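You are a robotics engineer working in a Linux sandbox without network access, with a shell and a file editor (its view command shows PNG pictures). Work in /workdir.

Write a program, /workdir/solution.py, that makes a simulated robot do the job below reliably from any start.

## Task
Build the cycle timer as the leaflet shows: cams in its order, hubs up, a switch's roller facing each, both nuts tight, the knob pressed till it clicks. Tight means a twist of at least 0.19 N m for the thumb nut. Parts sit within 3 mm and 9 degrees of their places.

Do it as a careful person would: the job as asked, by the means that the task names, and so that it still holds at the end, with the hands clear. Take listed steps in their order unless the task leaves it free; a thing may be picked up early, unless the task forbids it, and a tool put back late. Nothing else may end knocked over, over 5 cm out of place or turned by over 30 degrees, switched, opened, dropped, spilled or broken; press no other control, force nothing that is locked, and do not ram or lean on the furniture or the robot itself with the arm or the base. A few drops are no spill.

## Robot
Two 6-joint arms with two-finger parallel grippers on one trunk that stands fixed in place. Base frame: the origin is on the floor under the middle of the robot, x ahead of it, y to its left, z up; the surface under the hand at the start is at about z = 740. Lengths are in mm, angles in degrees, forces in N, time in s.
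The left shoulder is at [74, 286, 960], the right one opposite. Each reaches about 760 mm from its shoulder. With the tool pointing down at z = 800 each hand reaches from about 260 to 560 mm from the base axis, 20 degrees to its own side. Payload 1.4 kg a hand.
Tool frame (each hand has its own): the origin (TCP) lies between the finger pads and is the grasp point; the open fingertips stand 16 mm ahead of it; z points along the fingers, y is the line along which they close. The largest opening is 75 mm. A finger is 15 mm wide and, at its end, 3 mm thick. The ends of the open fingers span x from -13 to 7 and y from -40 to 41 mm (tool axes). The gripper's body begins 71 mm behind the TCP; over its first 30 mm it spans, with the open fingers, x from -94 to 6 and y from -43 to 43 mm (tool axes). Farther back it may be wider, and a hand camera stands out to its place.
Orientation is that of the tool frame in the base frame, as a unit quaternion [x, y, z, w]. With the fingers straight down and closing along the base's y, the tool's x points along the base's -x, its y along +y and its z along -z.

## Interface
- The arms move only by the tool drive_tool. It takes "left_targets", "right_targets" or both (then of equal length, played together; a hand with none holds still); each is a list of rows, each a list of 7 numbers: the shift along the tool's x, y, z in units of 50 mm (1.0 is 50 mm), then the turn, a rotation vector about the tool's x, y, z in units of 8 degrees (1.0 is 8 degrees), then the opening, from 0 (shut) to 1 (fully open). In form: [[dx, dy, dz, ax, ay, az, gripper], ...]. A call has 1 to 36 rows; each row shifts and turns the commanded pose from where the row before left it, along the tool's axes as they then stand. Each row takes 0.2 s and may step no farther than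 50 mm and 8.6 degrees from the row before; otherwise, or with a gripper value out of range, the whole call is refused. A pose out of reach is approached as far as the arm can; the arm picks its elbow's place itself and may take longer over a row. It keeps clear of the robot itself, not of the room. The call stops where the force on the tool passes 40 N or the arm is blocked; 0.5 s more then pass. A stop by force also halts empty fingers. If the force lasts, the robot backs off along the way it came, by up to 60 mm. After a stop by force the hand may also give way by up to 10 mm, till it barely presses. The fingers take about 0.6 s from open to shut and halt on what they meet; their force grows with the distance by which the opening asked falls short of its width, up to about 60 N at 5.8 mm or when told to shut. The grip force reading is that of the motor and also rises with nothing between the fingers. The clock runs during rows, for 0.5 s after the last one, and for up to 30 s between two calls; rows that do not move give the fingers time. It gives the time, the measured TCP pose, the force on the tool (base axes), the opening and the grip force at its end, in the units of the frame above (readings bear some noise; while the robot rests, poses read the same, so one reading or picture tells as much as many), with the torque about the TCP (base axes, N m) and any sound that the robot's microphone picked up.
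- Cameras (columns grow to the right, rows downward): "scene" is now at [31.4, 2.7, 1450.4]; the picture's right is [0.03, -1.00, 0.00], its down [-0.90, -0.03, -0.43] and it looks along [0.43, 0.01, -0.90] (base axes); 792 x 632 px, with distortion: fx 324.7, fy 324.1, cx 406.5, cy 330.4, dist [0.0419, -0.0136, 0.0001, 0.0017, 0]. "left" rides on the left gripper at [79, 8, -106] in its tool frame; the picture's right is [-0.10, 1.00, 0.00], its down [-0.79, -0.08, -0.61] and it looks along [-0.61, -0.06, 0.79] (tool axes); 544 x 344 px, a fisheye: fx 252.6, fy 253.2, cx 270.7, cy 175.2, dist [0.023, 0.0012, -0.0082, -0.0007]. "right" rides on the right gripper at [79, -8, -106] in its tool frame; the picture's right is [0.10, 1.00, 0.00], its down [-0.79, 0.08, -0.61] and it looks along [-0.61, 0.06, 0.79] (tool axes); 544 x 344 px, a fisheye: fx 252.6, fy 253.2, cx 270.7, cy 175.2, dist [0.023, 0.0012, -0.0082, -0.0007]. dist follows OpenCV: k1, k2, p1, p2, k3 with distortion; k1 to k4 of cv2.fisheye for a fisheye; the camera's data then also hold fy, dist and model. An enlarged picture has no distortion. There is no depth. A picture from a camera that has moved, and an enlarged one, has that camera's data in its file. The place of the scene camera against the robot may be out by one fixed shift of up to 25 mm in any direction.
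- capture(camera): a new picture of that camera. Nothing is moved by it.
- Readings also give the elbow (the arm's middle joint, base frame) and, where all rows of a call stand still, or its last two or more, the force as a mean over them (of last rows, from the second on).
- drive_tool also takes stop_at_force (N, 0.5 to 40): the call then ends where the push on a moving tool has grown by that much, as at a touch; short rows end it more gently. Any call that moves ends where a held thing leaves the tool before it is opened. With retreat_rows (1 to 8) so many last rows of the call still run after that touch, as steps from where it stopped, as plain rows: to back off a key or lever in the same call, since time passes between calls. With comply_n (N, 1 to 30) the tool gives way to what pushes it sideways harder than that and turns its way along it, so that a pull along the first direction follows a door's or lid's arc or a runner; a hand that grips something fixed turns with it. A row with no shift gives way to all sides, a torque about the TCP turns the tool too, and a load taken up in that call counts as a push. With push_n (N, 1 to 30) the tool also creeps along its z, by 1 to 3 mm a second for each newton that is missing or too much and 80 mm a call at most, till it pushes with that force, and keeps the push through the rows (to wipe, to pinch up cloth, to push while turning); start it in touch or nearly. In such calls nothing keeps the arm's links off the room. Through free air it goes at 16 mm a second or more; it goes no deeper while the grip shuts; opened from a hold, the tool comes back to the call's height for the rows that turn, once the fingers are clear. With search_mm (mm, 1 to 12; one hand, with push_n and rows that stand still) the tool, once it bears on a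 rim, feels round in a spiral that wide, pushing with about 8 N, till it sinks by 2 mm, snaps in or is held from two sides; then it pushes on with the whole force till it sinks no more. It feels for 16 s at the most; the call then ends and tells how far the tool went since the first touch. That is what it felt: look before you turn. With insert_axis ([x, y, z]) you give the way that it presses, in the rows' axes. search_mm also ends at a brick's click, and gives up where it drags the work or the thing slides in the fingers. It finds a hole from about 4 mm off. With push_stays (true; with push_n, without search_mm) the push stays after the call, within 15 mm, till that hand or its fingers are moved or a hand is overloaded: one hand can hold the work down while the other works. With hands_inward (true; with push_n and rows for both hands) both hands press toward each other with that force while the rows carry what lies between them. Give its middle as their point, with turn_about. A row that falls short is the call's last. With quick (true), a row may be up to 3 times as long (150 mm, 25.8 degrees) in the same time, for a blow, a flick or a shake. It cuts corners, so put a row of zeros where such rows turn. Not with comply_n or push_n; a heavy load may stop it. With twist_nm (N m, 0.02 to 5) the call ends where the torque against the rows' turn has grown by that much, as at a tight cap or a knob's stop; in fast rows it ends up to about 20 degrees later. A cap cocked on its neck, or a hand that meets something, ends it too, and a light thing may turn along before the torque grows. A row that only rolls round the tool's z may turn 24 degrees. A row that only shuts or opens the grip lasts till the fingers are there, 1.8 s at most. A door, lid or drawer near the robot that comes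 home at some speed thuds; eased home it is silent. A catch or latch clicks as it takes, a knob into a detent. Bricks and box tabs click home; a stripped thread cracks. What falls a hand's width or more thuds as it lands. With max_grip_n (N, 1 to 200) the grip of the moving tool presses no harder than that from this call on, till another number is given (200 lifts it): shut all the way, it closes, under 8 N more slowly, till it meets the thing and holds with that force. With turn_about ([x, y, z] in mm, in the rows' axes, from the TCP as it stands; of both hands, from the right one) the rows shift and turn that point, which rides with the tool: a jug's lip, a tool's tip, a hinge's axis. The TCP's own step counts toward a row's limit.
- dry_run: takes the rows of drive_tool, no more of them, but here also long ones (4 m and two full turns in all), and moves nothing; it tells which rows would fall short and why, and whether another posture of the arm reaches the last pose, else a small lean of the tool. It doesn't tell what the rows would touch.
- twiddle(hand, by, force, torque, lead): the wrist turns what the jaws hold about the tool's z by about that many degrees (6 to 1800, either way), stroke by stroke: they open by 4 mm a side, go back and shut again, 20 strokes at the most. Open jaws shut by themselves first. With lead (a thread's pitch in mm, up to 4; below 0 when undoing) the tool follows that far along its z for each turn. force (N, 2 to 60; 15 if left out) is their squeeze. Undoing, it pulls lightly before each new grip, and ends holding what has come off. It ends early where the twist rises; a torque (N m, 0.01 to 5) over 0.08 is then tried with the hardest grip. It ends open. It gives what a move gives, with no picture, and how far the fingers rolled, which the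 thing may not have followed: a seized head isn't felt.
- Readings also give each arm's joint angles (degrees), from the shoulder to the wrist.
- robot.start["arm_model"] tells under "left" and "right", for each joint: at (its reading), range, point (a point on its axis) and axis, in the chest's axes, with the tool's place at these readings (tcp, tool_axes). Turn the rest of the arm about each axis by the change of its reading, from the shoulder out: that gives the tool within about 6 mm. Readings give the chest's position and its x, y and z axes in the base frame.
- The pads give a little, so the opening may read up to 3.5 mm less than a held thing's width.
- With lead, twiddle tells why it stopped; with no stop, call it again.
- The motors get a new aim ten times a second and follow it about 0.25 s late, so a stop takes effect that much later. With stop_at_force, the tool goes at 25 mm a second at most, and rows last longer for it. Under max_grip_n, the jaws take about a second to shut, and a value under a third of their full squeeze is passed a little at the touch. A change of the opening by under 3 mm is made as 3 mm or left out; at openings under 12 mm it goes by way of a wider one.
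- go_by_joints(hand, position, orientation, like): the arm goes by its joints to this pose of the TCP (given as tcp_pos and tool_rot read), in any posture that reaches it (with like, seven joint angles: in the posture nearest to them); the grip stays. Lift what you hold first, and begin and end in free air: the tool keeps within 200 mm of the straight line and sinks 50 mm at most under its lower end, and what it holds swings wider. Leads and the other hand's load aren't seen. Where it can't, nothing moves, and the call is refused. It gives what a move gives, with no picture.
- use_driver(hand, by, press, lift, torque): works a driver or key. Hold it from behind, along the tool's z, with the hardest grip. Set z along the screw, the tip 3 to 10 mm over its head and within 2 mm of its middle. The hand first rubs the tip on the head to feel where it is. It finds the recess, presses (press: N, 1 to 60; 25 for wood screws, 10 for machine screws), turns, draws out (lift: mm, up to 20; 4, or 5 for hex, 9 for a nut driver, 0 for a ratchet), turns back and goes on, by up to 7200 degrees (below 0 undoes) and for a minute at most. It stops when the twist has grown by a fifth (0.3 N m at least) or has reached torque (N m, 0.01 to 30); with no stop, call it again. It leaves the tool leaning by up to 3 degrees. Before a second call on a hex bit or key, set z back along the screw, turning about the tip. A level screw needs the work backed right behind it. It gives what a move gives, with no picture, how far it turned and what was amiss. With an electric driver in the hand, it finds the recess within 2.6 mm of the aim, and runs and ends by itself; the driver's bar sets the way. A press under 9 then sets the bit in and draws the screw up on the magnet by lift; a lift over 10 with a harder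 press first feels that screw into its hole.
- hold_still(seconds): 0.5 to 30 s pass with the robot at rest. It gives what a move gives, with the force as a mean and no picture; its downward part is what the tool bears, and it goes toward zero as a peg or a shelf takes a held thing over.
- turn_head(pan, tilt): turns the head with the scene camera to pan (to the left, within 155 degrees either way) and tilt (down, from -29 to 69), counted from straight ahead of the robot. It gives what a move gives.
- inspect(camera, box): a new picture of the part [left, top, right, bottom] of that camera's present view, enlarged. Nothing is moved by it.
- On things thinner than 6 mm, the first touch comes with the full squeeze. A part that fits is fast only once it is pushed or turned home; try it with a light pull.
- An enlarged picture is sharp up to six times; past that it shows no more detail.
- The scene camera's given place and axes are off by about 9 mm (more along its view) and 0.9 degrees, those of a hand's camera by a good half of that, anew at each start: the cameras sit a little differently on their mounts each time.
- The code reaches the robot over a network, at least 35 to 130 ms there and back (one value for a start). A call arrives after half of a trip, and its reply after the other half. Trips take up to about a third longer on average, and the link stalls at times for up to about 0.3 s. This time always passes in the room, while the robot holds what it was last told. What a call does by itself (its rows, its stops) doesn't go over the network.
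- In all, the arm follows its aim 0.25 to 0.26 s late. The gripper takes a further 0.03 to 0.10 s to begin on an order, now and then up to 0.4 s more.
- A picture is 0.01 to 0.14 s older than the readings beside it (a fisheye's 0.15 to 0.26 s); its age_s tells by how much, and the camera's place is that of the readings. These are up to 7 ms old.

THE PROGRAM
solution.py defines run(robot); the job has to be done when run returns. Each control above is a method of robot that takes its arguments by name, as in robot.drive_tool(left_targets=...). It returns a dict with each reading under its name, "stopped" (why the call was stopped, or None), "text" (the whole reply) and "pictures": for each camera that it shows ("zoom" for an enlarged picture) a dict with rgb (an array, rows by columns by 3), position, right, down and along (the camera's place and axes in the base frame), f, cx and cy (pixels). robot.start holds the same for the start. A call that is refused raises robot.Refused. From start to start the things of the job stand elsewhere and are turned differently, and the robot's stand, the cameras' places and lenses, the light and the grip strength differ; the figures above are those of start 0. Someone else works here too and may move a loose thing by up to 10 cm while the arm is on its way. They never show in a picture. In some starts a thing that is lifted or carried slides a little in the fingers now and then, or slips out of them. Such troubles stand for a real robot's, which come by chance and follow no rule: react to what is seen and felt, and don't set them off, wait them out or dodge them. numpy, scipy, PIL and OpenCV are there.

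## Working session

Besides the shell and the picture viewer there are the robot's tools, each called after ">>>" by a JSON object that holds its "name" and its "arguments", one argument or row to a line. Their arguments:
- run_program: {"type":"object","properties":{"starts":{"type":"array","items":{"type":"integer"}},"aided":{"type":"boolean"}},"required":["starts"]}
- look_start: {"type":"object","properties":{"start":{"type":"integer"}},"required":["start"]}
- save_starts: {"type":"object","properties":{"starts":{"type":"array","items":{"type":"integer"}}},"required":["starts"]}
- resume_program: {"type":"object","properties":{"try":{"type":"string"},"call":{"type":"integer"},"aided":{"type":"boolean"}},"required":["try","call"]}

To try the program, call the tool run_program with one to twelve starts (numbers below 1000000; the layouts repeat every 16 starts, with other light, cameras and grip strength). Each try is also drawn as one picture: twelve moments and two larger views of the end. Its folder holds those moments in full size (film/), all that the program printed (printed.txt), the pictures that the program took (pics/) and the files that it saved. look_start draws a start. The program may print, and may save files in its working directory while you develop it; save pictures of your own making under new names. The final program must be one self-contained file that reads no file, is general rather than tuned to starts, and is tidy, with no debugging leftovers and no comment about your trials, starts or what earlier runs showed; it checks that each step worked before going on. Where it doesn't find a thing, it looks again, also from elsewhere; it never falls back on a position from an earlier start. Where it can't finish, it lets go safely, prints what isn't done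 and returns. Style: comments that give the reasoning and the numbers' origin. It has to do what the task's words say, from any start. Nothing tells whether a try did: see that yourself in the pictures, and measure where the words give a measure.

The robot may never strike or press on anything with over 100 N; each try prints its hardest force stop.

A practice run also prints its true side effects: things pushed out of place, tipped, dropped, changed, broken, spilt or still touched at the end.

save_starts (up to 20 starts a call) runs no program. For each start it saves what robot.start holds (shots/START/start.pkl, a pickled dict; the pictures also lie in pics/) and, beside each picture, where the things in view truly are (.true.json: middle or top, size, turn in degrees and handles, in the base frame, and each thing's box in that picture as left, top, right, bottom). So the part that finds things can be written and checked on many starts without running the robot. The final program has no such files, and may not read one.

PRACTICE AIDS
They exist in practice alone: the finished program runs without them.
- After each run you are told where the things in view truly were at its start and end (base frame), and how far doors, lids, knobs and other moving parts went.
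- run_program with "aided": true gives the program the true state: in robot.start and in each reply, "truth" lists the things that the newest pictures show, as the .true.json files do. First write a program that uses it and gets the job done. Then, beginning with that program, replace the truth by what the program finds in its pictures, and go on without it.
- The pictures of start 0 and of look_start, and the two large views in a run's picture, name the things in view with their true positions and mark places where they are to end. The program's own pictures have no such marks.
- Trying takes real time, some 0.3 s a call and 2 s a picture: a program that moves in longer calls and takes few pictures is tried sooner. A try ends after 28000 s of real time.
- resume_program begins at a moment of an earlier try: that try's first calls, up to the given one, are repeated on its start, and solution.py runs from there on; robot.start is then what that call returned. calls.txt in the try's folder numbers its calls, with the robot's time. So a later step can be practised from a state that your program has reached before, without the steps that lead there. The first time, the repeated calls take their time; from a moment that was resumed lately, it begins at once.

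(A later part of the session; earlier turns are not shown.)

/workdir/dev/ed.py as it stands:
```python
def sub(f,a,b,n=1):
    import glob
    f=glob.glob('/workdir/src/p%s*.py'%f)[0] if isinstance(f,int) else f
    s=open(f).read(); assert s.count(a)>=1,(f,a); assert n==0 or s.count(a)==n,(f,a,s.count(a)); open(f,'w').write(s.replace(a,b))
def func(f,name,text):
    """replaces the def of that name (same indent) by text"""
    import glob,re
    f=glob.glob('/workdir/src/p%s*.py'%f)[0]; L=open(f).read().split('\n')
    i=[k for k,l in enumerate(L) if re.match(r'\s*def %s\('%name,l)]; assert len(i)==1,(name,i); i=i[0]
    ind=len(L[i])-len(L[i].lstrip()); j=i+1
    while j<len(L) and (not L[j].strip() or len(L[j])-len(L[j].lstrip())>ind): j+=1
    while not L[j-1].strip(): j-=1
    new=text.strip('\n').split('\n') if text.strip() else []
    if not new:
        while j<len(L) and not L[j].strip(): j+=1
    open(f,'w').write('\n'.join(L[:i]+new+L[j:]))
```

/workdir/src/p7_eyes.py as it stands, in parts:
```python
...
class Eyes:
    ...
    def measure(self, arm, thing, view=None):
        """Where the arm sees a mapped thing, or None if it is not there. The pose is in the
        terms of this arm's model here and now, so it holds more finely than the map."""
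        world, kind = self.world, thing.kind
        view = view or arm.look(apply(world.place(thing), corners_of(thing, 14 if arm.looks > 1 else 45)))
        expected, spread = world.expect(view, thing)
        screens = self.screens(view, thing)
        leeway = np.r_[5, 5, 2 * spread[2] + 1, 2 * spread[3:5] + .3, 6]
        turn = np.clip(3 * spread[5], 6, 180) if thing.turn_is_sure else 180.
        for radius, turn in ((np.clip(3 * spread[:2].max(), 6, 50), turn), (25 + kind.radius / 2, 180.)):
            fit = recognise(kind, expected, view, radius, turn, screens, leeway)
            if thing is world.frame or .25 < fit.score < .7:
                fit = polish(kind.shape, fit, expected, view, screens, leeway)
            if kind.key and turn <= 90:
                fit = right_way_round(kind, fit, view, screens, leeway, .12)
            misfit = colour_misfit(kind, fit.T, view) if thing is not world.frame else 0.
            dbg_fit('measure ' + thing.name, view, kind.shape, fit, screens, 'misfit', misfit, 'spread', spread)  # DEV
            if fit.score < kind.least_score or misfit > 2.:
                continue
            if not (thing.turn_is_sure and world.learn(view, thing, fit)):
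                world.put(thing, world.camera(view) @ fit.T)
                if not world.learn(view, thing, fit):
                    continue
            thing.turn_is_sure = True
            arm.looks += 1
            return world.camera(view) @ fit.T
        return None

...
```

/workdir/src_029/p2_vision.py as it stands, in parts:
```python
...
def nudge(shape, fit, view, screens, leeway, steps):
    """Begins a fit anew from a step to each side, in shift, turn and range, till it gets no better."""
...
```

```bash
cd /workdir/dev; grep -n "def montage" -A14 util.py; cat ../src/p4_map.py
```

```text
11:def montage(ims,name,cols=3,w=None,labels=None):
12-    w=w or ims[0].shape[1]; h=int(round(w*ims[0].shape[0]/ims[0].shape[1]))
13-    ims=[cv2.resize(np.ascontiguousarray(i),(w,h),interpolation=cv2.INTER_AREA if i.shape[1]>w else cv2.INTER_CUBIC) for i in ims]
14-    if labels:
15-        for i,l in zip(ims,labels): cv2.putText(i,str(l),(3,14),0,0.45,(0,0,0),3); cv2.putText(i,str(l),(3,14),0,0.45,(255,255,0),1)
16-    while len(ims)%cols: ims.append(np.zeros_like(ims[0]))
17-    cv2.imwrite(f'/workdir/pics/{name}.png',np.vstack([np.hstack(ims[i:i+cols]) for i in range(0,len(ims),cols)])[:,:,::-1])
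18-def lib(*files):
19-    ns={}
20-    exec(compile('\n'.join(open('/workdir/dev/'+f).read() for f in files),'lib','exec'),ns); return {k:v for k,v in ns.items() if not k.startswith('__')}
21-def overlay(G,view,shape,T,others=(),scale=1,col=(255,0,255),im=None):
22-    im=cv2.resize(view.rgb,None,fx=scale,fy=scale,interpolation=cv2.INTER_CUBIC) if im is None else im
23-    P,D,W=G['visible'](shape,T,view,others); uv=(G['pixel'](view.cam,G['apply'](T,P))+.5)*scale-.5
24-    for u,v in uv: cv2.circle(im,(int(u*16),int(v*16)),12,col,-1,cv2.LINE_AA,4)
25-    return im
# ---------------------------------------------------------------------------- the map

class Thing:
    def __init__(self, name, slot):
        self.name, self.slot = name, slot       # slot: where the filter keeps its x, y and yaw
        self.kind = kind = KINDS.get(name)
        self.mapped = False     # it stands on the table at its place in the map
        self.seat = None        # its pose in the frame's axes, once it is fitted
        self.target = None      # the one that it is being fitted to
        self.stance = shift(z=kind.rest if kind else 0.)        # its height and lean over the table
        self.turn_is_sure = self.has_fallen = False
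        self.last_seen = None   # the pose at which it went missing
        self.relays = 0         # how often it has been set down since it was last lost
        self.failed_grasps = []     # the tool's poses at which it was not seen, or not got hold of
        self.vain_searches = 0
        self.not_at = []        # places where a closer look did not bear out a sighting

    @property
    def rest(self):
        return self.stance[2, 3]

    def lose(self, T, falling=False):
        self.mapped, self.seat, self.last_seen, self.relays = False, None, T, 0
        self.has_fallen |= falling
        self.not_at = [] if falling else self.not_at + [T[:2, 3]]

    def may_be(self, kind, T):
        """Whether a sighting can be of this thing. One that has misled twice is not believed again."""
        return (kind in (self.kind.upright.lies if self.has_fallen else [self.kind])
                and sum(norm(T[:2, 3] - xy) < 12 for xy in self.not_at[-6:]) < 2)


class World:
    """One Kalman filter for where the things stand and for what is wrong with the readings.

    For each arm it holds six joint offsets, the sag of shoulder and elbow and a shift of
    the base; then the head camera's error, the table's height and each thing's x, y, yaw.
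    """
    ARM, SCENE, TABLE = {'left': 0, 'right': 11}, 22, 28
    # What the model leaves over in one picture: the gears' play, and the edge fit's own bias.
    PLAY = {'scene': (.5, .5, 1, .1, .1, .1), 'left': (.8, .8, .8, .25, .25, .25)}
    PLAY['right'] = PLAY['left']

    def __init__(self):
        names = ['leaflet'] + [name for name, kind in KINDS.items() for _ in range(kind.count)]
        self.leaflet, *self.things = [Thing(name, 29 + 3 * i) for i, name in enumerate(names)]
        self.platform = Thing('platform', 0)
        self.frame = self.named('frame')[0]
        spread = [2, 2, 2, 2.5, 2.5, 4, 1, 1, 2, 2, 2] * 2 + [15, 15, 20, 1, 1, 1, 4]
        self.P = np.diag(np.square(spread + [1.] * 3 * len(names)))
        self.x = np.zeros(len(self.P))
        self.x[self.TABLE] = 740.
        self.mounts = {}        # each hand's camera in its tool axes
        self.sticks = []        # the poses of the plate's two sticks
        self.found_at = []      # places that are known to be on the table

    def named(self, name):
        return [thing for thing in self.things if thing.name == name]

    @property
    def table(self):
        return self.x[self.TABLE]

    def beyond(self, xy):
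        """How far places lie outside the hull of those at which things were found."""
        hull = ConvexHull(self.found_at).equations
        return (xy @ hull[:, :2].T + hull[:, 2]).max(-1)

    def joint_errors(self, side, q, x):
        errors = x[self.ARM[side]:][:11]
        upper, fore, _ = np.sin(link_angles(np.moveaxis(q, -1, 0)))
        sag = np.zeros_like(q)
        sag[..., 1], sag[..., 2] = errors[6] * (upper + fore) / 1.5, errors[7] * fore
        return errors[:6] + sag

    def tool(self, side, q, x=None):
        """Where the tool truly is when the joints read q."""
        x = self.x if x is None else x
        base = x[self.ARM[side] + 8:][:3]
        return shift(*base) @ forward(side, q + self.joint_errors(side, q, x))

    def joints(self, side, T):
        """What the joints have to read for the tool to be truly at T (or a stack of them)."""
        true = inverse(side, shift(*-self.x[self.ARM[side] + 8:][:3]) @ T)
        return true - self.joint_errors(side, true - self.joint_errors(side, true, self.x), self.x)

    def camera(self, view, x=None):
        x = self.x if x is None else x
        if view.camera == 'scene':
            return view.given_pose @ twist(x[self.SCENE:][:6])
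        return self.tool(view.camera, view.q, x) @ self.mounts[view.camera]

    def place(self, thing, x=None):
        x = self.x if x is None else x
        if thing is self.platform:
            return PLATFORM
        if thing.seat is not None:
            return self.place(self.frame, x) @ thing.seat
        px, py, yaw = x[thing.slot:][:3]
        if thing is self.leaflet:
            return leaflet_pose(px, py, yaw, x[self.TABLE])
        return pose(rz(yaw), (px, py, x[self.TABLE])) @ thing.stance

    def put(self, thing, T, spread=(40, 40, 30)):
        """Forgets where the thing was; it is now about at T."""
        own = slice(thing.slot, thing.slot + 3)
        self.x[own] = *T[:2, 3], yaw_of(T) + (90 if thing is self.leaflet else 0)
        self.P[own, :] = self.P[:, own] = 0
        self.P[own, own] = np.diag(np.square(spread))
        thing.mapped = True

    def lay(self, thing, kind, view, fit):
        """Maps a part that has fallen. It lies flat on the table, unless the picture shows it
        higher or more tilted than the error of a fit accounts for."""
        camera = self.camera(view)
        T, eye = camera @ fit.T, camera[:3, 3]
        if T[2, 3] - self.table < .025 * norm(fit.T[:3, 3]) and tilt_of(T) < 7:
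            T = pose(rz(yaw_of(T)), eye + (T[:3, 3] - eye) * (eye[2] - self.table) / (eye[2] - T[2, 3]))
        thing.kind = kind
        thing.stance = pose(rz(-yaw_of(T)) @ T[:3, :3], (0, 0, max(0, round(T[2, 3] - self.table, 1))))
        self.put(thing, T)

    def linearise(self, view, thing, x):
        """The thing in the camera's axes, and how that moves (in its own) with the state."""
        T = inv(self.camera(view, x)) @ self.place(thing, x)
        own = range(self.SCENE, self.TABLE) if view.camera == 'scene' else range(
            self.ARM[view.camera], self.ARM[view.camera] + 11)
        H = np.zeros((6, len(x)))
        for i in [*own, self.TABLE, *range(thing.slot, thing.slot + 3)]:
            nudged = x.copy()
            nudged[i] += .01
            H[:, i] = untwist(inv(self.camera(view, nudged) @ T) @ self.place(thing, nudged)) / .01
        swing = np.stack([untwist(inv(T) @ twist(d) @ T) / .01 for d in .01 * np.eye(6)], 1)
        noise = swing @ np.diag(np.square(self.PLAY[view.camera])) @ swing.T
        return T, H, noise

    def expect(self, view, thing):
        """Where the picture should show the thing, and the spread of that."""
        T, H, noise = self.linearise(view, thing, self.x)
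        return T, np.sqrt(np.diag(H @ self.P @ H.T + noise))

    def learn(self, view, thing, fit):
        """Takes in a fit, unless it is at odds with a thing that stands on the table."""
        size = thing.kind.radius if thing.kind else 200.
        pixel = norm(fit.T[:3, 3]) / view.f
        # Edges are found a third of a pixel too far in or out, which reads as range and tilt.
        ray = fit.T[:3, :3].T @ fit.T[:3, 3] * (.3 * pixel + .05) / size
        bias = np.diag(np.square([.2, .2, .2] + [deg((.5 * pixel + .15) / size)] * 3))
        bias[:3, :3] += np.outer(ray, ray)
        x = self.x
        for _ in range(3):
            T, H, noise = self.linearise(view, thing, x)
            S = H @ self.P @ H.T + noise + bias + np.linalg.inv(fit.info + 1e-4 * np.eye(6))
            miss = untwist(inv(T) @ fit.T) + H @ (x - self.x)
            gain = self.P @ H.T @ np.linalg.inv(S)
            x = self.x + gain @ miss
        surprise = np.sqrt(miss @ np.linalg.solve(S, miss))
        dbg('learn', thing.name, view.camera, 'score %.2f surprise %.1f' % (fit.score, surprise), miss)  # DEV
        if surprise > 7:
            return False
        self.x, self.P = x, self.P - gain @ S @ gain.T
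        self.P = (self.P + self.P.T) / 2
        return True

    def furniture(self):
        return [box(PLATFORM @ shift(z=-66), PLATFORM_HALF + (3, 8), 72),
                box(self.place(self.leaflet) @ shift(0, LEAFLET_HEIGHT / 2, -40),
                    (LEAFLET_WIDTH / 2, LEAFLET_HEIGHT / 2), 42)]

    def arm_room(self, side, q):
        """How far the forearm and the wrist, 45 mm in radius, stay off what is tall and off the
        parts on the table. They come low when the hand leans far."""
        points = forearm(side, q)
        tall = Obstacles(self.furniture() + [box(self.place(self.frame), (60, 0), SHAFT_TOP, 18)], self.table)
        gaps = tall.distances(points.reshape(-1, 3)).min(0).reshape(points.shape[:-1])
        return np.minimum(gaps, points[..., 2] - self.table - 22).min(-1) - 45

    def obstacles(self, without=None):
        """All that the hand has to keep off, but for one thing."""
        frame = self.place(self.frame)
        boxes = [*self.furniture(),
                 box(frame @ shift(z=-BASE_HEIGHT), (82, 42), BASE_HEIGHT),
                 box(frame @ shift(SHAFT_X), (0, 0), SHAFT_TOP, 5),
                 box(frame @ shift(6, 33), (0, 0), 7.3, 4.5),
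                 box(frame @ shift(-8, 31) @ pose(rz(8)), (10, 2.2), 5.5)]
        for side, sign in SIDE.items():
            boxes += [box(shift(*arm_base(side)[:2], 850), (0, 0), 160, 55),
                      box(frame @ shift(sign * POSTS_X), (0, 0), POSTS_TOP, 5.5),
                      box(frame @ shift(sign * POSTS_X), (0, 0), STUDS_TOP, 3),
                      box(frame @ shift(PINS_X, sign * PINS_Y), (0, 0), PINS_TOP, 2)]
        boxes += [box(stick, (4, 26), 12) for stick in self.sticks]
        for thing in self.things:
            if thing not in (without, self.frame) and (thing.mapped or thing.seat is not None):
                kind, low, high = thing.kind, thing.kind.outline.min(0), thing.kind.outline.max(0)
                if len(kind.outline) == 4:
                    boxes.append(box(self.place(thing) @ shift(*(low + high) / 2), (high - low) / 2, kind.height))
                else:
                    boxes.append(box(self.place(thing), (0, 0), kind.height, kind.radius))
        return Obstacles(boxes, self.table)


# ---------------------------------------------------------------------------- keeping clear

def box(foot, half, height, rounding=0.):
    """An upright box with rounded sides; with no half sizes, a cylinder."""
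    return foot @ shift(z=height / 2), (*half, height / 2), rounding


class Obstacles:
    def __init__(self, boxes, table):
        self.table = table
        self.backs = np.array([inv(centre) for centre, _, _ in boxes])
        self.halves = np.array([half for _, half, _ in boxes])
        self.roundings = np.array([rounding for _, _, rounding in boxes])

    def distances(self, points, which=slice(None)):
        """From each box to each point."""
        backs = self.backs[which]
        out = abs(points @ backs[:, :3, :3].transpose(0, 2, 1) + backs[:, None, :3, 3])
        out -= self.halves[which, None]
        x, y, z = np.moveaxis(out, -1, 0)
        side = np.hypot(np.maximum(x, 0), np.maximum(y, 0)) + np.minimum(np.maximum(x, y), 0)
        side -= self.roundings[which, None]
        return np.hypot(np.maximum(side, 0), np.maximum(z, 0)) + np.minimum(np.maximum(side, z), 0)

    def clearance(self, T, points):
        """How far the points, given in the axes of T, stay off all boxes (30 at most)."""
        placed = apply(T, points)
        probes = self.distances(placed[::16])       # no point is 45 mm from the nearest probe
        near = np.flatnonzero(probes.min(1) < 75)
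        return min(30., self.distances(placed, near).min()) if len(near) else 30.


@lru_cache(maxsize=None)
def hand_points(*openings):
    """Points on the hand, in tool axes, close enough together to catch a pin between them."""
    def line(corners, gap):
        shape = Shape(0., gap)
        shape.edge(corners)
        return np.vstack([corners[0], shape.points])

    def slab(xs, ys, z):
        return np.array([[x, y, z] for x in xs for y in ys], float)
    finger = [line([[7, 0, 16], [-5.7, 0, 16], [-26.3, 0, -10], [-48.8, 2, -33], [-94, 3, -56]], 4),
              line([[7, 3, 16], [-5.7, 3, 16], [-26.3, 7.7, -10], [-48.8, 17, -33], [-94, 24, -56]], 4),
              line([[-37, 6, -21], [-48.8, 9, -33], [-94, 13, -56]], 5),
              line([[7, 3, 16], [7, 7.7, -11], [7, 19.7, -40], [7, 25, -60], [7, 25, -70]], 4),
              line([[-4, 4, 10], [-8, 7.7, -11], [-12, 19.7, -40], [-15, 25, -60]], 5),
              line([[-28, 14, -25], [-32, 19.7, -40], [-40, 25, -60]], 5)]
    finger = np.vstack([np.vstack(finger) + (0, opening / 2, 0) for opening in openings])
    across = np.arange(-45, 46, 7.5)
    return np.vstack([finger, finger * (1, -1, 1),
                      slab(np.arange(-94, -40, 7.5), across, -56),      # the fingers' racks
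                      slab(np.arange(-38, 8, 7.5), across, -69),
                      slab((-94, -60, -25, 7), (-45, 45), -85),
                      *(level(arc(radius, count=12, at=(-44, 0)), z)    # motors and wrist
                        for radius, z in ((32, -105), (32, -130), (38, -160), (48, -200), (48, -245))),
                      *(slab((25, 50), (-14, 14), z) for z in (-130, -145)),        # camera
                      *(slab((65, 85, 108), (-28, 0, 28), z) for z in (-96, -120, -148))])


def part_points(kind):
    shape = Shape(0., 6.)
    shape.edge(level(kind.outline, 0), True)
    return np.vstack([shape.points, shape.points + (0, 0, kind.height), [[0, 0, 0]]])
```

```bash
cd /workdir/dev; ls ../pics/4.png && mv ../pics/4.png ../pics/a.png
```

```text
../pics/4.png
```

View /workdir/pics/a.png

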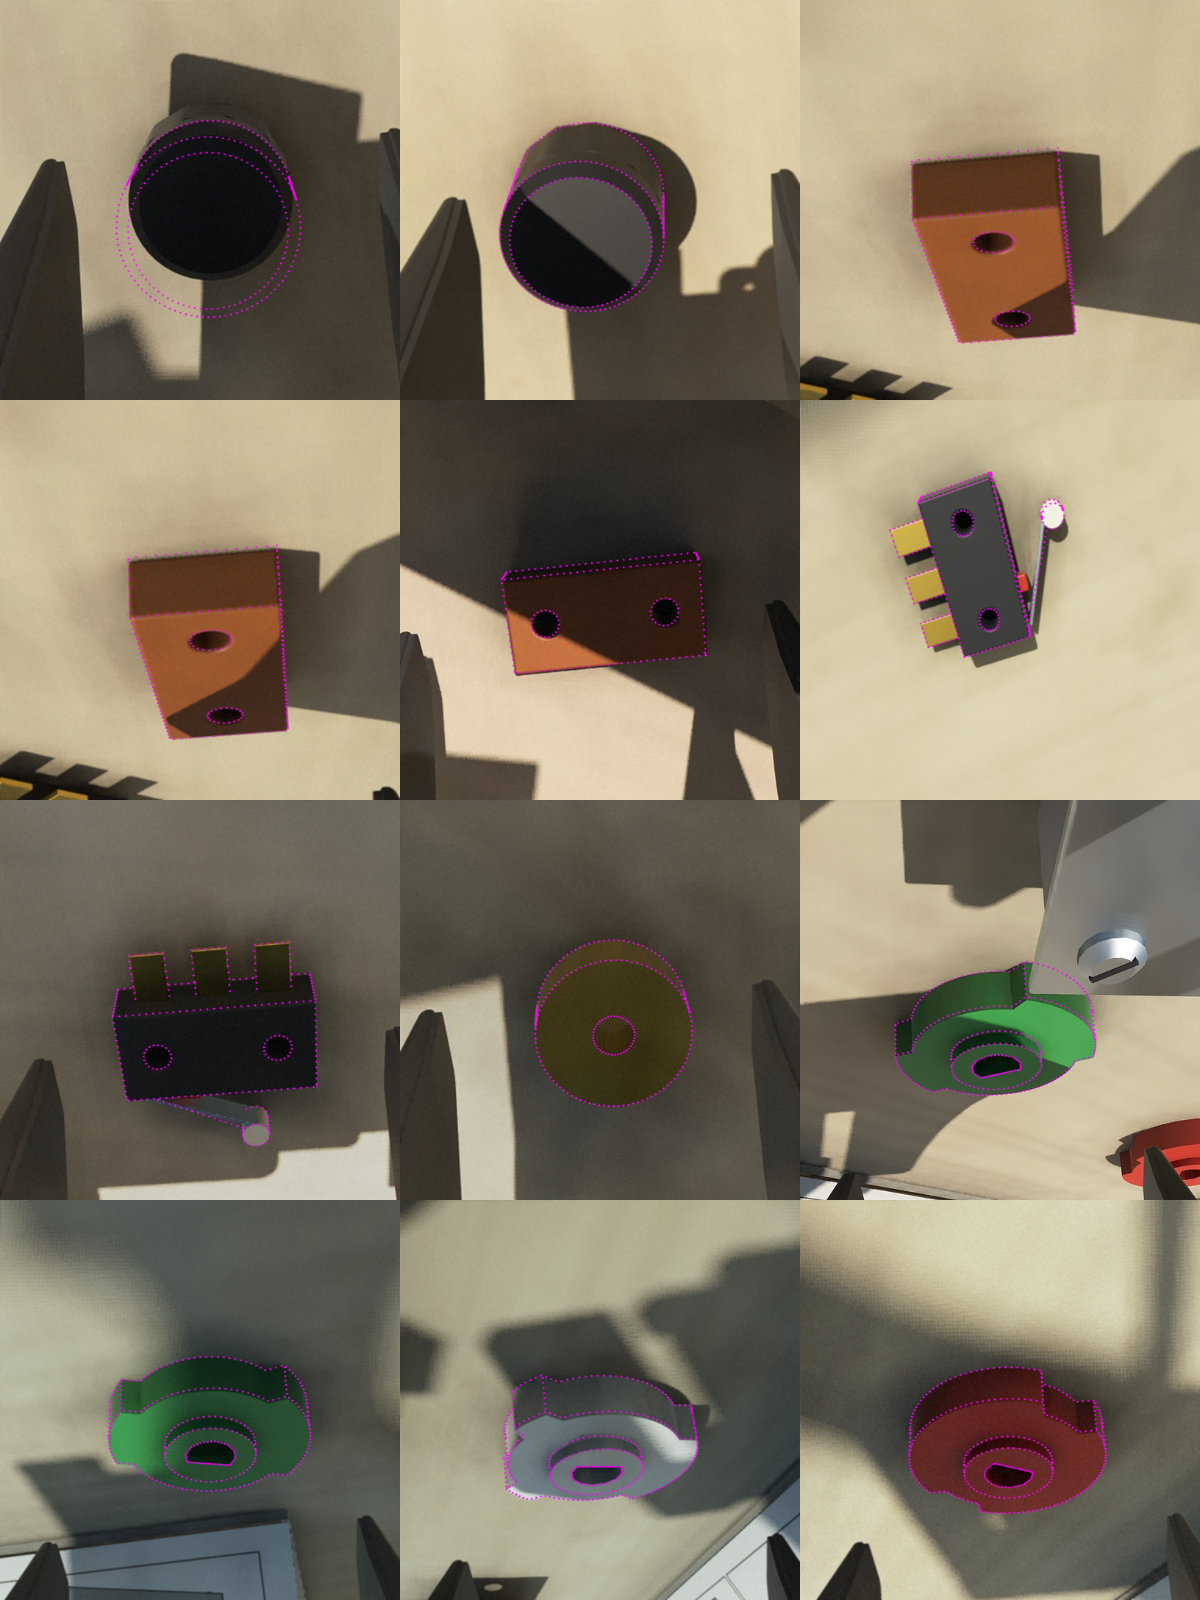

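```bash
cd /workdir/dev; python3 - <<'E'
from ed import *
sub(7,"""            if kind.key and turn <= 90:
                fit = right_way_round""","""            if .25 < fit.score < .5:        # at full stretch the arm's model may be out in range
                nudged = nudge(kind.shape, fit, view, screens, (5, 5, 40, 2, 2, 6), (1.5, 1.5, 1.5, 2, 2, 4))
                fit = nudged if nudged.score > .6 else fit
            if kind.key and turn <= 90:
                fit = right_way_round""")
E
cat ../src/p8_job.py
```

```text
# ---------------------------------------------------------------------------- the job

# The twist at which a nut counts as tight, as it is read: the 0.19 N m asked for, up to
# 0.08 of the wrist's own friction, and a margin.
TIGHT = .34
FIRM = .4       # what is aimed at; much above it the hardest grip slips
SNUG = .13      # more than a free nut ever reads; the lighter grip slips at about 0.2


class Builder:
    def __init__(self, robot):
        self.link, self.world = Link(robot), World()
        self.arms = {side: Arm(self.link, self.world, side) for side in SIDE}
        self.eyes = Eyes(self.link, self.world, self.arms)
        self.steps = None       # those of the leaflet that are still to do

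    def prepare(self):
        self.stand_back()
        self.eyes.sight_platform()
        cams = self.eyes.read_leaflet()
        self.eyes.survey()
        if not self.world.frame.mapped:
            raise Trouble('the frame was not found')
        self.eyes.search(lambda: not self.eyes.missing())
        self.steps = seats_in_order(cams)

    def build(self):
        if dbg_restore(self) is None:  # DEV
            self.prepare()  # DEV
        # FINAL self.prepare()
        while self.steps:
            dbg_checkpoint(self)  # DEV
            self.do_step(*self.steps[0])
            self.steps.pop(0)

    def do_step(self, name, seat):
        self.link.sounds = ''
        for attempts_left in range(7, -1, -1):
            try:
                if attempts_left < 7:
                    self.recover(seat)
                if seat.thing is None:
                    self.fit(self.fetch(name, seat), seat)
                return self.finish(seat)
            except MISHAPS as trouble:
                print(f'At the {name}: {trouble}')
                dbg('TROUBLE', trouble, '' if isinstance(trouble, Trouble) else traceback.format_exc())  # DEV
                if not attempts_left:
                    raise

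    def recover(self, seat):
        """Gets the hands empty and clear, to go on with a step afresh."""
        for arm in self.arms.values():
            if not arm.parked:
                arm.confirm_aim()
                arm.set_opening(arm.opening)        # gives a slipping part time to fall
                if arm.has_lost_load() or not arm.load:
                    self.let_go(arm, seat)
                if not self.rise(arm):      # the fingers have hold of something that is fast
                    self.let_go(arm, seat)
                    self.rise(arm)
                if arm.load:
                    self.put_down(arm)
        frame = self.world.frame
        if frame.last_seen is not None:
            self.stand_back()
            self.eyes.find_frame(frame.last_seen, 110.)
            frame.last_seen = None

    def stand_back(self):
        for arm in self.arms.values():
            arm.park()

    def leave_off(self):
        """Ends with the hands empty and clear, as far as that can be done."""
        for _ in range(3):
            try:
                if self.steps:
                    self.recover(self.steps[0][1])
                return self.stand_back()
            except MISHAPS as trouble:
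                print('While clearing the hands:', trouble)

    def let_go(self, arm, seat):
        """Opens the fingers. A part that they had over its seat may well be on it now."""
        thing, arm.load = arm.load, None
        if thing:
            thing.lose(arm.tool, falling=True)
            if thing.target is not None and norm((arm.tool - self.world.place(self.world.frame))[:2, 3]) < 110:
                seat.thing, thing.seat = thing, thing.target
            dbg_look(self, arm)  # DEV
        if arm.opening < arm.read('width'):
            arm.set_opening(opening_for(arm.read('width'), PLAY_AT_SEAT))

    def rise(self, arm):
        """Straight up out of whatever the hand is in; tells whether it came free."""
        frame, tool = self.world.place(self.world.frame), arm.tool
        near_frame = norm((tool - frame)[:2, 3]) < 130
        height = frame[2, 3] + SHAFT_TOP + 40 if near_frame else self.world.table + HOVER + 12
        for z in np.arange(tool[2, 3], height - 3, 18.) + 18:
            goal = shift(z=min(z, height) - tool[2, 3]) @ tool
            if joint_margin(self.world.joints(arm.side, goal)) < -1:
                break       # no higher at this reach; the way on will lead inward
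            arm.glide(goal)
            if arm.tool[2, 3] < goal[2, 3] - 9:
                arm.glide(arm.tool)
                return False
        return True

    # Getting hold of a part.

    def fetch(self, name, seat):
        """Gets a part of that name into a hand that can fit it; gives the arm."""
        for _ in range(12):
            loose = [thing for thing in self.world.named(name) if thing.seat is None]
            for thing in loose:
                if not thing.mapped and (thing.last_seen is not None or not any(t.mapped for t in loose)):
                    self.eyes.find(thing)
            legs = [(plan(self.world, thing, seat), thing) for thing in loose if thing.mapped]
            leg, thing = min(legs, key=lambda option: option[0][0] if option[0] else np.inf)
            if not leg:
                self.drag(thing)
                continue
            _, side, grasp, spot = leg
            dbg('plan', name, side, 'cost %.1f' % leg[0], grasp.yaw, grasp.tilt, self.world.place(thing)[:2, 3], None if spot is None else spot[:2, 3])  # DEV
            was_calibrated = self.arms[side].calibrated
            arm = self.eyes.ready(side)
            arm.opening = opening_for(grasp.width, PLAY_AT_PICK)
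            seen = self.hover(arm, thing, grasp.T) if was_calibrated else None
            # One that fell onto something is laid flat first, where it is better seen which way up it is.
            lies_well = thing.kind is thing.kind.upright and not (thing.has_fallen and thing.rest)
            if seen is not None and self.pick(arm, thing, grasp, seen):
                if spot is None and lies_well:
                    return arm
                self.put_down(arm, spot)
        raise Trouble(f'the {name} could not be picked up')

    def hover(self, arm, thing, tool):
        """Where the part is seen from over the tool's pose; None if the plan has to be made anew."""
        kind, planned = thing.kind, self.world.place(thing)
        above = shift(z=HOVER) @ planned @ tool
        _, look = lookout(self.world, arm.side, self.world.obstacles(), planned @ tool)
        arm.travel(arm.joints_for(look))
        seen = (self.eyes.measure_fallen if thing.has_fallen else self.eyes.measure)(arm, thing)
        if seen is None:
            thing.lose(planned)
            thing.failed_grasps.append(planned @ tool)
            return None
        if not kind.repeats:
            seen = seen @ pose(rz(yaw_of(inv(seen) @ planned)))
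        change = untwist(inv(planned) @ seen)
        if thing.kind is not kind or norm(change[:3]) > 12 or norm(change[3:]) > 7:
            return None
        if norm(look - above) > 1:
            arm.glide(above)
        return pose(rz(change[5]) @ planned[:3, :3], seen[:3, 3])

    def pick(self, arm, thing, grasp, seen):
        """Grips and lifts the part; tells whether it came along."""
        goal = seen @ grasp.T
        arm.glide(shift(z=10) @ goal)
        arm.poise(goal, 6.)
        arm.stroke(6.5, 0. if thing.rest else 1.)       # a light touch finds the table's height
        held = inv(arm.tool) @ seen
        dbg('pick off', untwist(inv(goal) @ arm.tool))  # DEV
        arm.set_opening(0.)
        dbg('grip', arm.read('width'), grasp.width, arm.read('grasp_force'))  # DEV
        if not -5 < arm.read('width') - grasp.width < 3:
            arm.set_opening(opening_for(grasp.width, PLAY_AT_PICK))
            arm.glide(shift(z=HOVER) @ goal)
            thing.failed_grasps.append(goal)
            return False
        held[1, 3] = inv(grasp.T)[1, 3]     # the fingers have centred it
        arm.load, arm.held = thing, held
        thing.mapped, thing.target, thing.stance = False, None, pose()
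        arm.glide(shift(z=HOVER) @ goal)
        self.eyes.measure_load(arm, just_taken=True)
        return True

    def drag(self, thing):
        """Slides a part to a better place under the shut fingertips."""
        dragging = plan_dragging(self.world, thing)
        if not dragging:
            thing.lose(self.world.place(thing))     # it may have been mistaken
            raise Trouble(f'the {thing.name} is out of reach')
        side, touch, way = dragging
        dbg('drag', thing.name, side, self.world.place(thing)[:2, 3], way, 'tilt %.0f' % (180 - tilt_of(touch)))  # DEV
        arm = self.eyes.ready(side)
        arm.opening = AJAR
        seen = self.hover(arm, thing, touch)
        if seen is not None:
            arm.set_opening(0.)
            arm.glide(shift(z=10) @ seen @ touch)
            arm.poise(seen @ touch, 6.)
            arm.stroke(9., .7)
            arm.drag(way, 5.)
            dbg('dragged', arm.tool[:3, 3], arm.read('force'))  # DEV
            dbg_look(self, arm)  # DEV
            thing.lose(shift(*.7 * way) @ seen, falling=thing.rest + thing.kind.height > LAYER)
            arm.glide(shift(z=25) @ arm.tool)

    def put_down(self, arm, spot=None):
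        thing, width = arm.load, arm.read('width')
        spot = nearest_spot(self.world, arm) if spot is None else spot
        goal = spot @ inv(arm.held)
        goal = shift(z=max(0, self.world.table - tips_of(goal, width))) @ goal
        dbg('put down', thing.name, spot[:3, 3], 'tilt %.0f' % tilt_of(spot @ thing.kind.lie), self.world.joints(arm.side, goal).round())  # DEV
        arm.travel(arm.joints_for(shift(z=HOVER) @ goal))
        arm.glide(shift(z=-2) @ goal, step=3., may_stop=True)
        self.world.put(thing, arm.tool @ arm.held, (3, 3, 3))
        thing.relays += 1
        if tilt_of(spot) > 5:
            thing.lose(spot, falling=True)
        arm.load = None
        arm.set_opening(opening_for(width, PLAY_AT_PICK))
        arm.glide(shift(z=HOVER) @ goal)

    # Fitting it.

    def choose_turn(self, arm, seat):
        """The best of the part's right poses for the way it is held, and the height over
        that at which to let go."""
        world, options = self.world, []
        obstacles = world.obstacles()
        for turn in seat_turns(arm.load.kind):
            target = seat.pose @ pose(rz(turn))
            tool = world.place(world.frame) @ target @ inv(arm.held)
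            cost, short = seat_cost(obstacles, tool, arm.read('width'), seat.slides, SLACK)
            options.append((cost + reach_cost(world, arm.side, tool, seat.rise, SLACK), turn, short, target))
        cost, _, short, target = min(options)
        dbg('turn cost', cost, 'short', short)  # DEV
        if not np.isfinite(cost):
            raise Trouble(f'the {arm.load.name} is held so that it cannot be fitted')
        return target, short

    def sight(self, arm):
        """Looks at the held part and the frame from one pose, so that the readings' errors
        cancel; gives the frame's pose."""
        self.eyes.measure_load(arm)
        seen = self.eyes.measure(arm, self.world.frame)
        if seen is None:
            self.world.frame.last_seen = self.world.place(self.world.frame)
            raise Trouble('the frame is not where it was')
        return seen

    def fit(self, arm, seat):
        """Puts the held part over its shaft, pins or stud and lets it go there."""
        thing = arm.load
        target, short = self.choose_turn(arm, seat)
        frame, thing.target = self.world.place(self.world.frame), target

        def at(height, aside=(0., 0.)):
            """The tool's pose with the part that far over its seat."""
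            return frame @ shift(*aside, height) @ target @ inv(arm.held)

        def part(q):
            """The part's pose in the frame's axes."""
            return inv(frame) @ self.world.tool(arm.side, q) @ arm.held

        def depth():
            return seat.entry - part(arm.q)[2, 3]
        entry = seat.entry - seat.pose[2, 3]
        arm.travel(arm.joints_for(at(entry + 22)))
        frame = self.sight(arm)
        bias = np.zeros(2)
        for offset in ((0, 0), (0, 0), (-1.6, 0), (1.6, 0), (0, 1.4), (0, -1.4)):
            aside = bias + (rz(yaw_of(inv(frame) @ arm.tool)) @ (*offset, 0))[:2]
            arm.glide(at(entry + 9, aside))
            for look in range(6):
                arm.poise(at(entry - 1.5, aside), 8.)
                frame = self.sight(arm)
                ahead = part(arm.q + arm.shoulder_turn(arm.q, 1.5 - depth()))
                miss = norm((apply(ahead, seat.holes) - apply(target, seat.holes))[:, :2] - aside, axis=1).max()
                dbg('miss %.2f' % miss, untwist(inv(target) @ ahead), 'height %.1f' % -depth())  # DEV
                if miss < .8 + .15 * look:
                    break
            arm.stroke(8 - depth(), .4)
            frame = self.sight(arm)
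            dbg('CONTACT', thing.name, untwist(inv(target) @ part(arm.q)), 'depth %.1f' % depth(), 'cam', (inv(frame @ target) @ arm.tool @ self.world.mounts[arm.side])[:2, 3], offset)  # DEV
            if depth() < seat.sure:
                # A sighting errs mostly along the line of sight. A part that is held up is truly
                # at depth 0, so the depth at which it is seen tells by how much.
                ray = part(arm.q)[:3, 3] - apply(inv(frame) @ arm.tool, EYE)
                bias = np.clip(depth(), -3, 3) * ray[:2] / -ray[2]
                arm.wiggle(at(entry - 6, bias), 4.)
                frame = self.sight(arm)
                dbg('WIGGLED', thing.name, untwist(inv(target) @ part(arm.q)), 'depth %.1f' % depth())  # DEV
            if depth() > seat.sure:
                break
        else:
            raise Trouble(f'the {thing.name} did not go on')
        if seat.slides:
            arm.glide(at(short - 2), step=8., may_stop=True, stop_at_force=20)
            dbg('slid', untwist(inv(target) @ part(arm.q)), 'short', short, arm.read('force'))  # DEV
            if entry - depth() > short + 8:
                raise Trouble(f'the {thing.name} stuck on its way down')
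        arm.load, seat.thing, thing.seat = None, thing, target
        arm.set_opening(opening_for(arm.read('width'), PLAY_AT_SEAT))
        arm.glide(at(entry + 22))

    def finish(self, seat):
        """Makes sure of a part that was let go on its seat, and fastens it if it is to be."""
        thing = seat.thing
        arm = next((arm for arm in self.arms.values() if not arm.parked), None)
        height = self.height_of(arm, seat)[0] if arm else None
        for roll in (0, 80, -80):       # it may be hidden from where the hand is
            if height is None:
                height = self.height_of(self.eyes.overlook(thing, roll), seat)[0]
        if height is None:
            seat.thing = None
            thing.lose(self.world.place(thing), falling=True)
            raise Trouble(f'the {thing.name} is not on its seat')
        if thing.name == 'thumb nut':
            self.screw_down(seat)
        elif thing.name == 'knob':
            self.press_home(seat)
        elif height > 3:
            raise Trouble(f'the {thing.name} stands {height:.0f} mm over its seat')
        elif thing.name == 'top plate':
            self.world.frame.kind = CLOSED_FRAME

    def height_of(self, arm, seat):
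        """How far over its seat a part is seen (None if it is not), and the frame as seen."""
        world, thing = self.world, seat.thing
        view = arm.look(apply(world.place(world.frame), corners_of(world.frame, 5)))
        frame = self.eyes.measure(arm, world.frame, view)
        if frame is None:
            return None, None
        home = inv(world.camera(view)) @ frame @ thing.target
        screens = self.eyes.screens(view, thing)
        fits = [fit_shape(thing.kind.shape, home @ shift(z=z), view, screens, (.5, .5, 3, 1.5, 1.5, 4), 2.)
                for z in np.arange(0, min(seat.entry - seat.pose[2, 3], 15), 1.5)]
        fit = max(fits, key=lambda fit: fit.score)
        if .2 < fit.score < .55:
            fit = nudge(thing.kind.shape, fit, view, screens, (.5, .5, 3, 1.5, 1.5, 4), (.8, .8, 1, 1, 1, 2))
        height = (inv(home) @ fit.T)[2, 3]
        dbg_fit('seat ' + thing.name, view, thing.kind.shape, fit, screens, untwist(inv(home) @ fit.T), np.array([f.score for f in fits]))  # DEV
        if fit.score < thing.kind.least_score or height < -3:
            return None, frame
        # Under 2 mm it is the fit's own error, except for the parts that are yet to go down.
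        thing.seat = thing.target @ shift(z=height if height > 2 or not seat.slides else 0.)
        return height, frame

    def watch(self, arm, seat):
        """The height of a part that is being fastened, and its pose as this arm sees it."""
        height, frame = self.height_of(arm, seat)
        if height is None:
            raise Trouble(f'the {seat.thing.name} was lost from sight')
        return height, frame @ seat.thing.seat

    # The nuts.

    def screw_down(self, seat):
        """Runs a nut down its stud, stroke by stroke, and tightens it."""
        nut = seat.thing
        side, grip, first, last = plan_turning(self.world, nut)
        dbg('turning', side, first, last, rotvec(grip))  # DEV
        arm, wide = self.eyes.ready(side), opening_for(2 * nut.kind.radius, PLAY_AT_NUT)
        arm.opening = wide
        arm.travel(arm.joints_for(shift(z=15) @ self.world.place(nut) @ pose(rz(first)) @ grip))
        height, axis = self.watch(arm, seat)
        arm.glide(axis @ pose(rz(first)) @ grip, step=8.)
        # The thread's pitch is 1 mm; three turns more are allowed for it to catch.
        for _ in range(int(360 * (height + 3) / (first - last)) + 2):
            self.grip_nut(arm, nut, 30.)
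            # On a nut that has come home the fingers slip and walk off it, so near its seat
            # (the height is seen to 2 mm at worst) the stroke is made in short pieces.
            piece = first - last if height > 1.8 + (first - last) / 360 else 29.
            yaw, home = first, False
            while yaw > last and not home:
                arm.orbit(axis @ shift(z=-1), grip, yaw, max(last, yaw - piece))
                yaw, home = max(last, yaw - piece), arm.read('ft_torque')[2] > SNUG
                dbg('turned', first - yaw, untwist(inv(axis @ pose(rz(yaw)) @ grip) @ arm.tool), arm.read('ft_torque'))  # DEV
            arm.set_opening(wide)
            arm.confirm_aim()
            arm.orbit(axis, grip, yaw, first)
            height, axis = self.watch(arm, seat)
            if height < 3 and (home or height < -1.5) and self.wring(arm, nut, axis, grip, first):
                self.rise(arm)
                return
        raise Trouble('a thumb nut did not come tight')

    def grip_nut(self, arm, nut, force):
        arm.set_opening(0., force)
        if not -5 < arm.read('width') - 2 * nut.kind.radius < 3:
            raise Trouble('the fingers missed a thumb nut')

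    def wring(self, arm, nut, axis, grip, first):
        """Turns on in small steps with the hardest grip; tells whether the nut came tight."""
        arm.settle(arm.joints_for(axis @ pose(rz(first)) @ grip))
        self.grip_nut(arm, nut, 200.)
        yaw, torques, most = first, [0.], 0.
        while most < FIRM and first - yaw < 32:
            step = 2. if most < .7 * FIRM else 1.3
            arm.orbit(axis, grip, yaw, yaw - step)
            yaw -= step
            torques.append(arm.read('ft_torque')[2])
            most = max(most, np.mean(torques[-2:]))     # one reading is off by some 0.03
            dbg('wring', first - yaw, arm.read('ft_torque'), arm.read('force'), arm.read('grasp_force'), 'J6', arm.q[5], arm.aim[5] - arm.q[5], untwist(inv(axis @ pose(rz(yaw)) @ grip) @ arm.tool)[:3])  # DEV
        arm.set_opening(opening_for(2 * nut.kind.radius, PLAY_AT_NUT))
        return most >= TIGHT

    # The knob.

    def press_home(self, seat):
        """Presses the knob with the shut fingertips, harder and harder, till it clicks."""
        knob = seat.thing
        side, goal = plan_pressing(self.world, knob)
        arm, grip = self.eyes.ready(side), inv(self.world.place(knob)) @ goal
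        arm.opening = AJAR
        arm.travel(arm.joints_for(shift(z=16) @ goal))
        _, at = self.watch(arm, seat)
        arm.set_opening(0.)
        arm.poise(at @ grip, 6.)
        arm.stroke(6.5, .7)
        touch = arm.q
        for force in range(6, 35, 4):       # push fits take up to 25 N; the robot stops at 40
            last = self.has_clicked()       # one step more makes sure that it is right down
            going = arm.bear_down(touch, force)
            dbg('press', force, arm.read('force'), untwist(inv(at) @ arm.tool @ inv(grip)))  # DEV
            if last or not going or arm.read('force')[2] > 31:
                break
        arm.bear_down(touch, 0.)
        arm.glide(shift(z=16) @ at @ grip)
        arm.set_opening(AJAR)
        if not self.has_clicked():
            raise Trouble('the knob did not click')

    def has_clicked(self):
        return 'snap' in self.link.sounds or 'click' in self.link.sounds


def run(robot):
    builder = Builder(robot)
    try:
        builder.build()
        print('The cycle timer is built.')
    except MISHAPS as trouble:
        left = ', '.join(name for name, _ in builder.steps) if builder.steps else 'all of it'
        print(f'Stopped, because {trouble}. Not done: {left}.')
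    finally:
        dbg('LEAVING', traceback.format_exc()[-1500:])  # DEV
        builder.leave_off()
        dbg_end(builder)  # DEV
```

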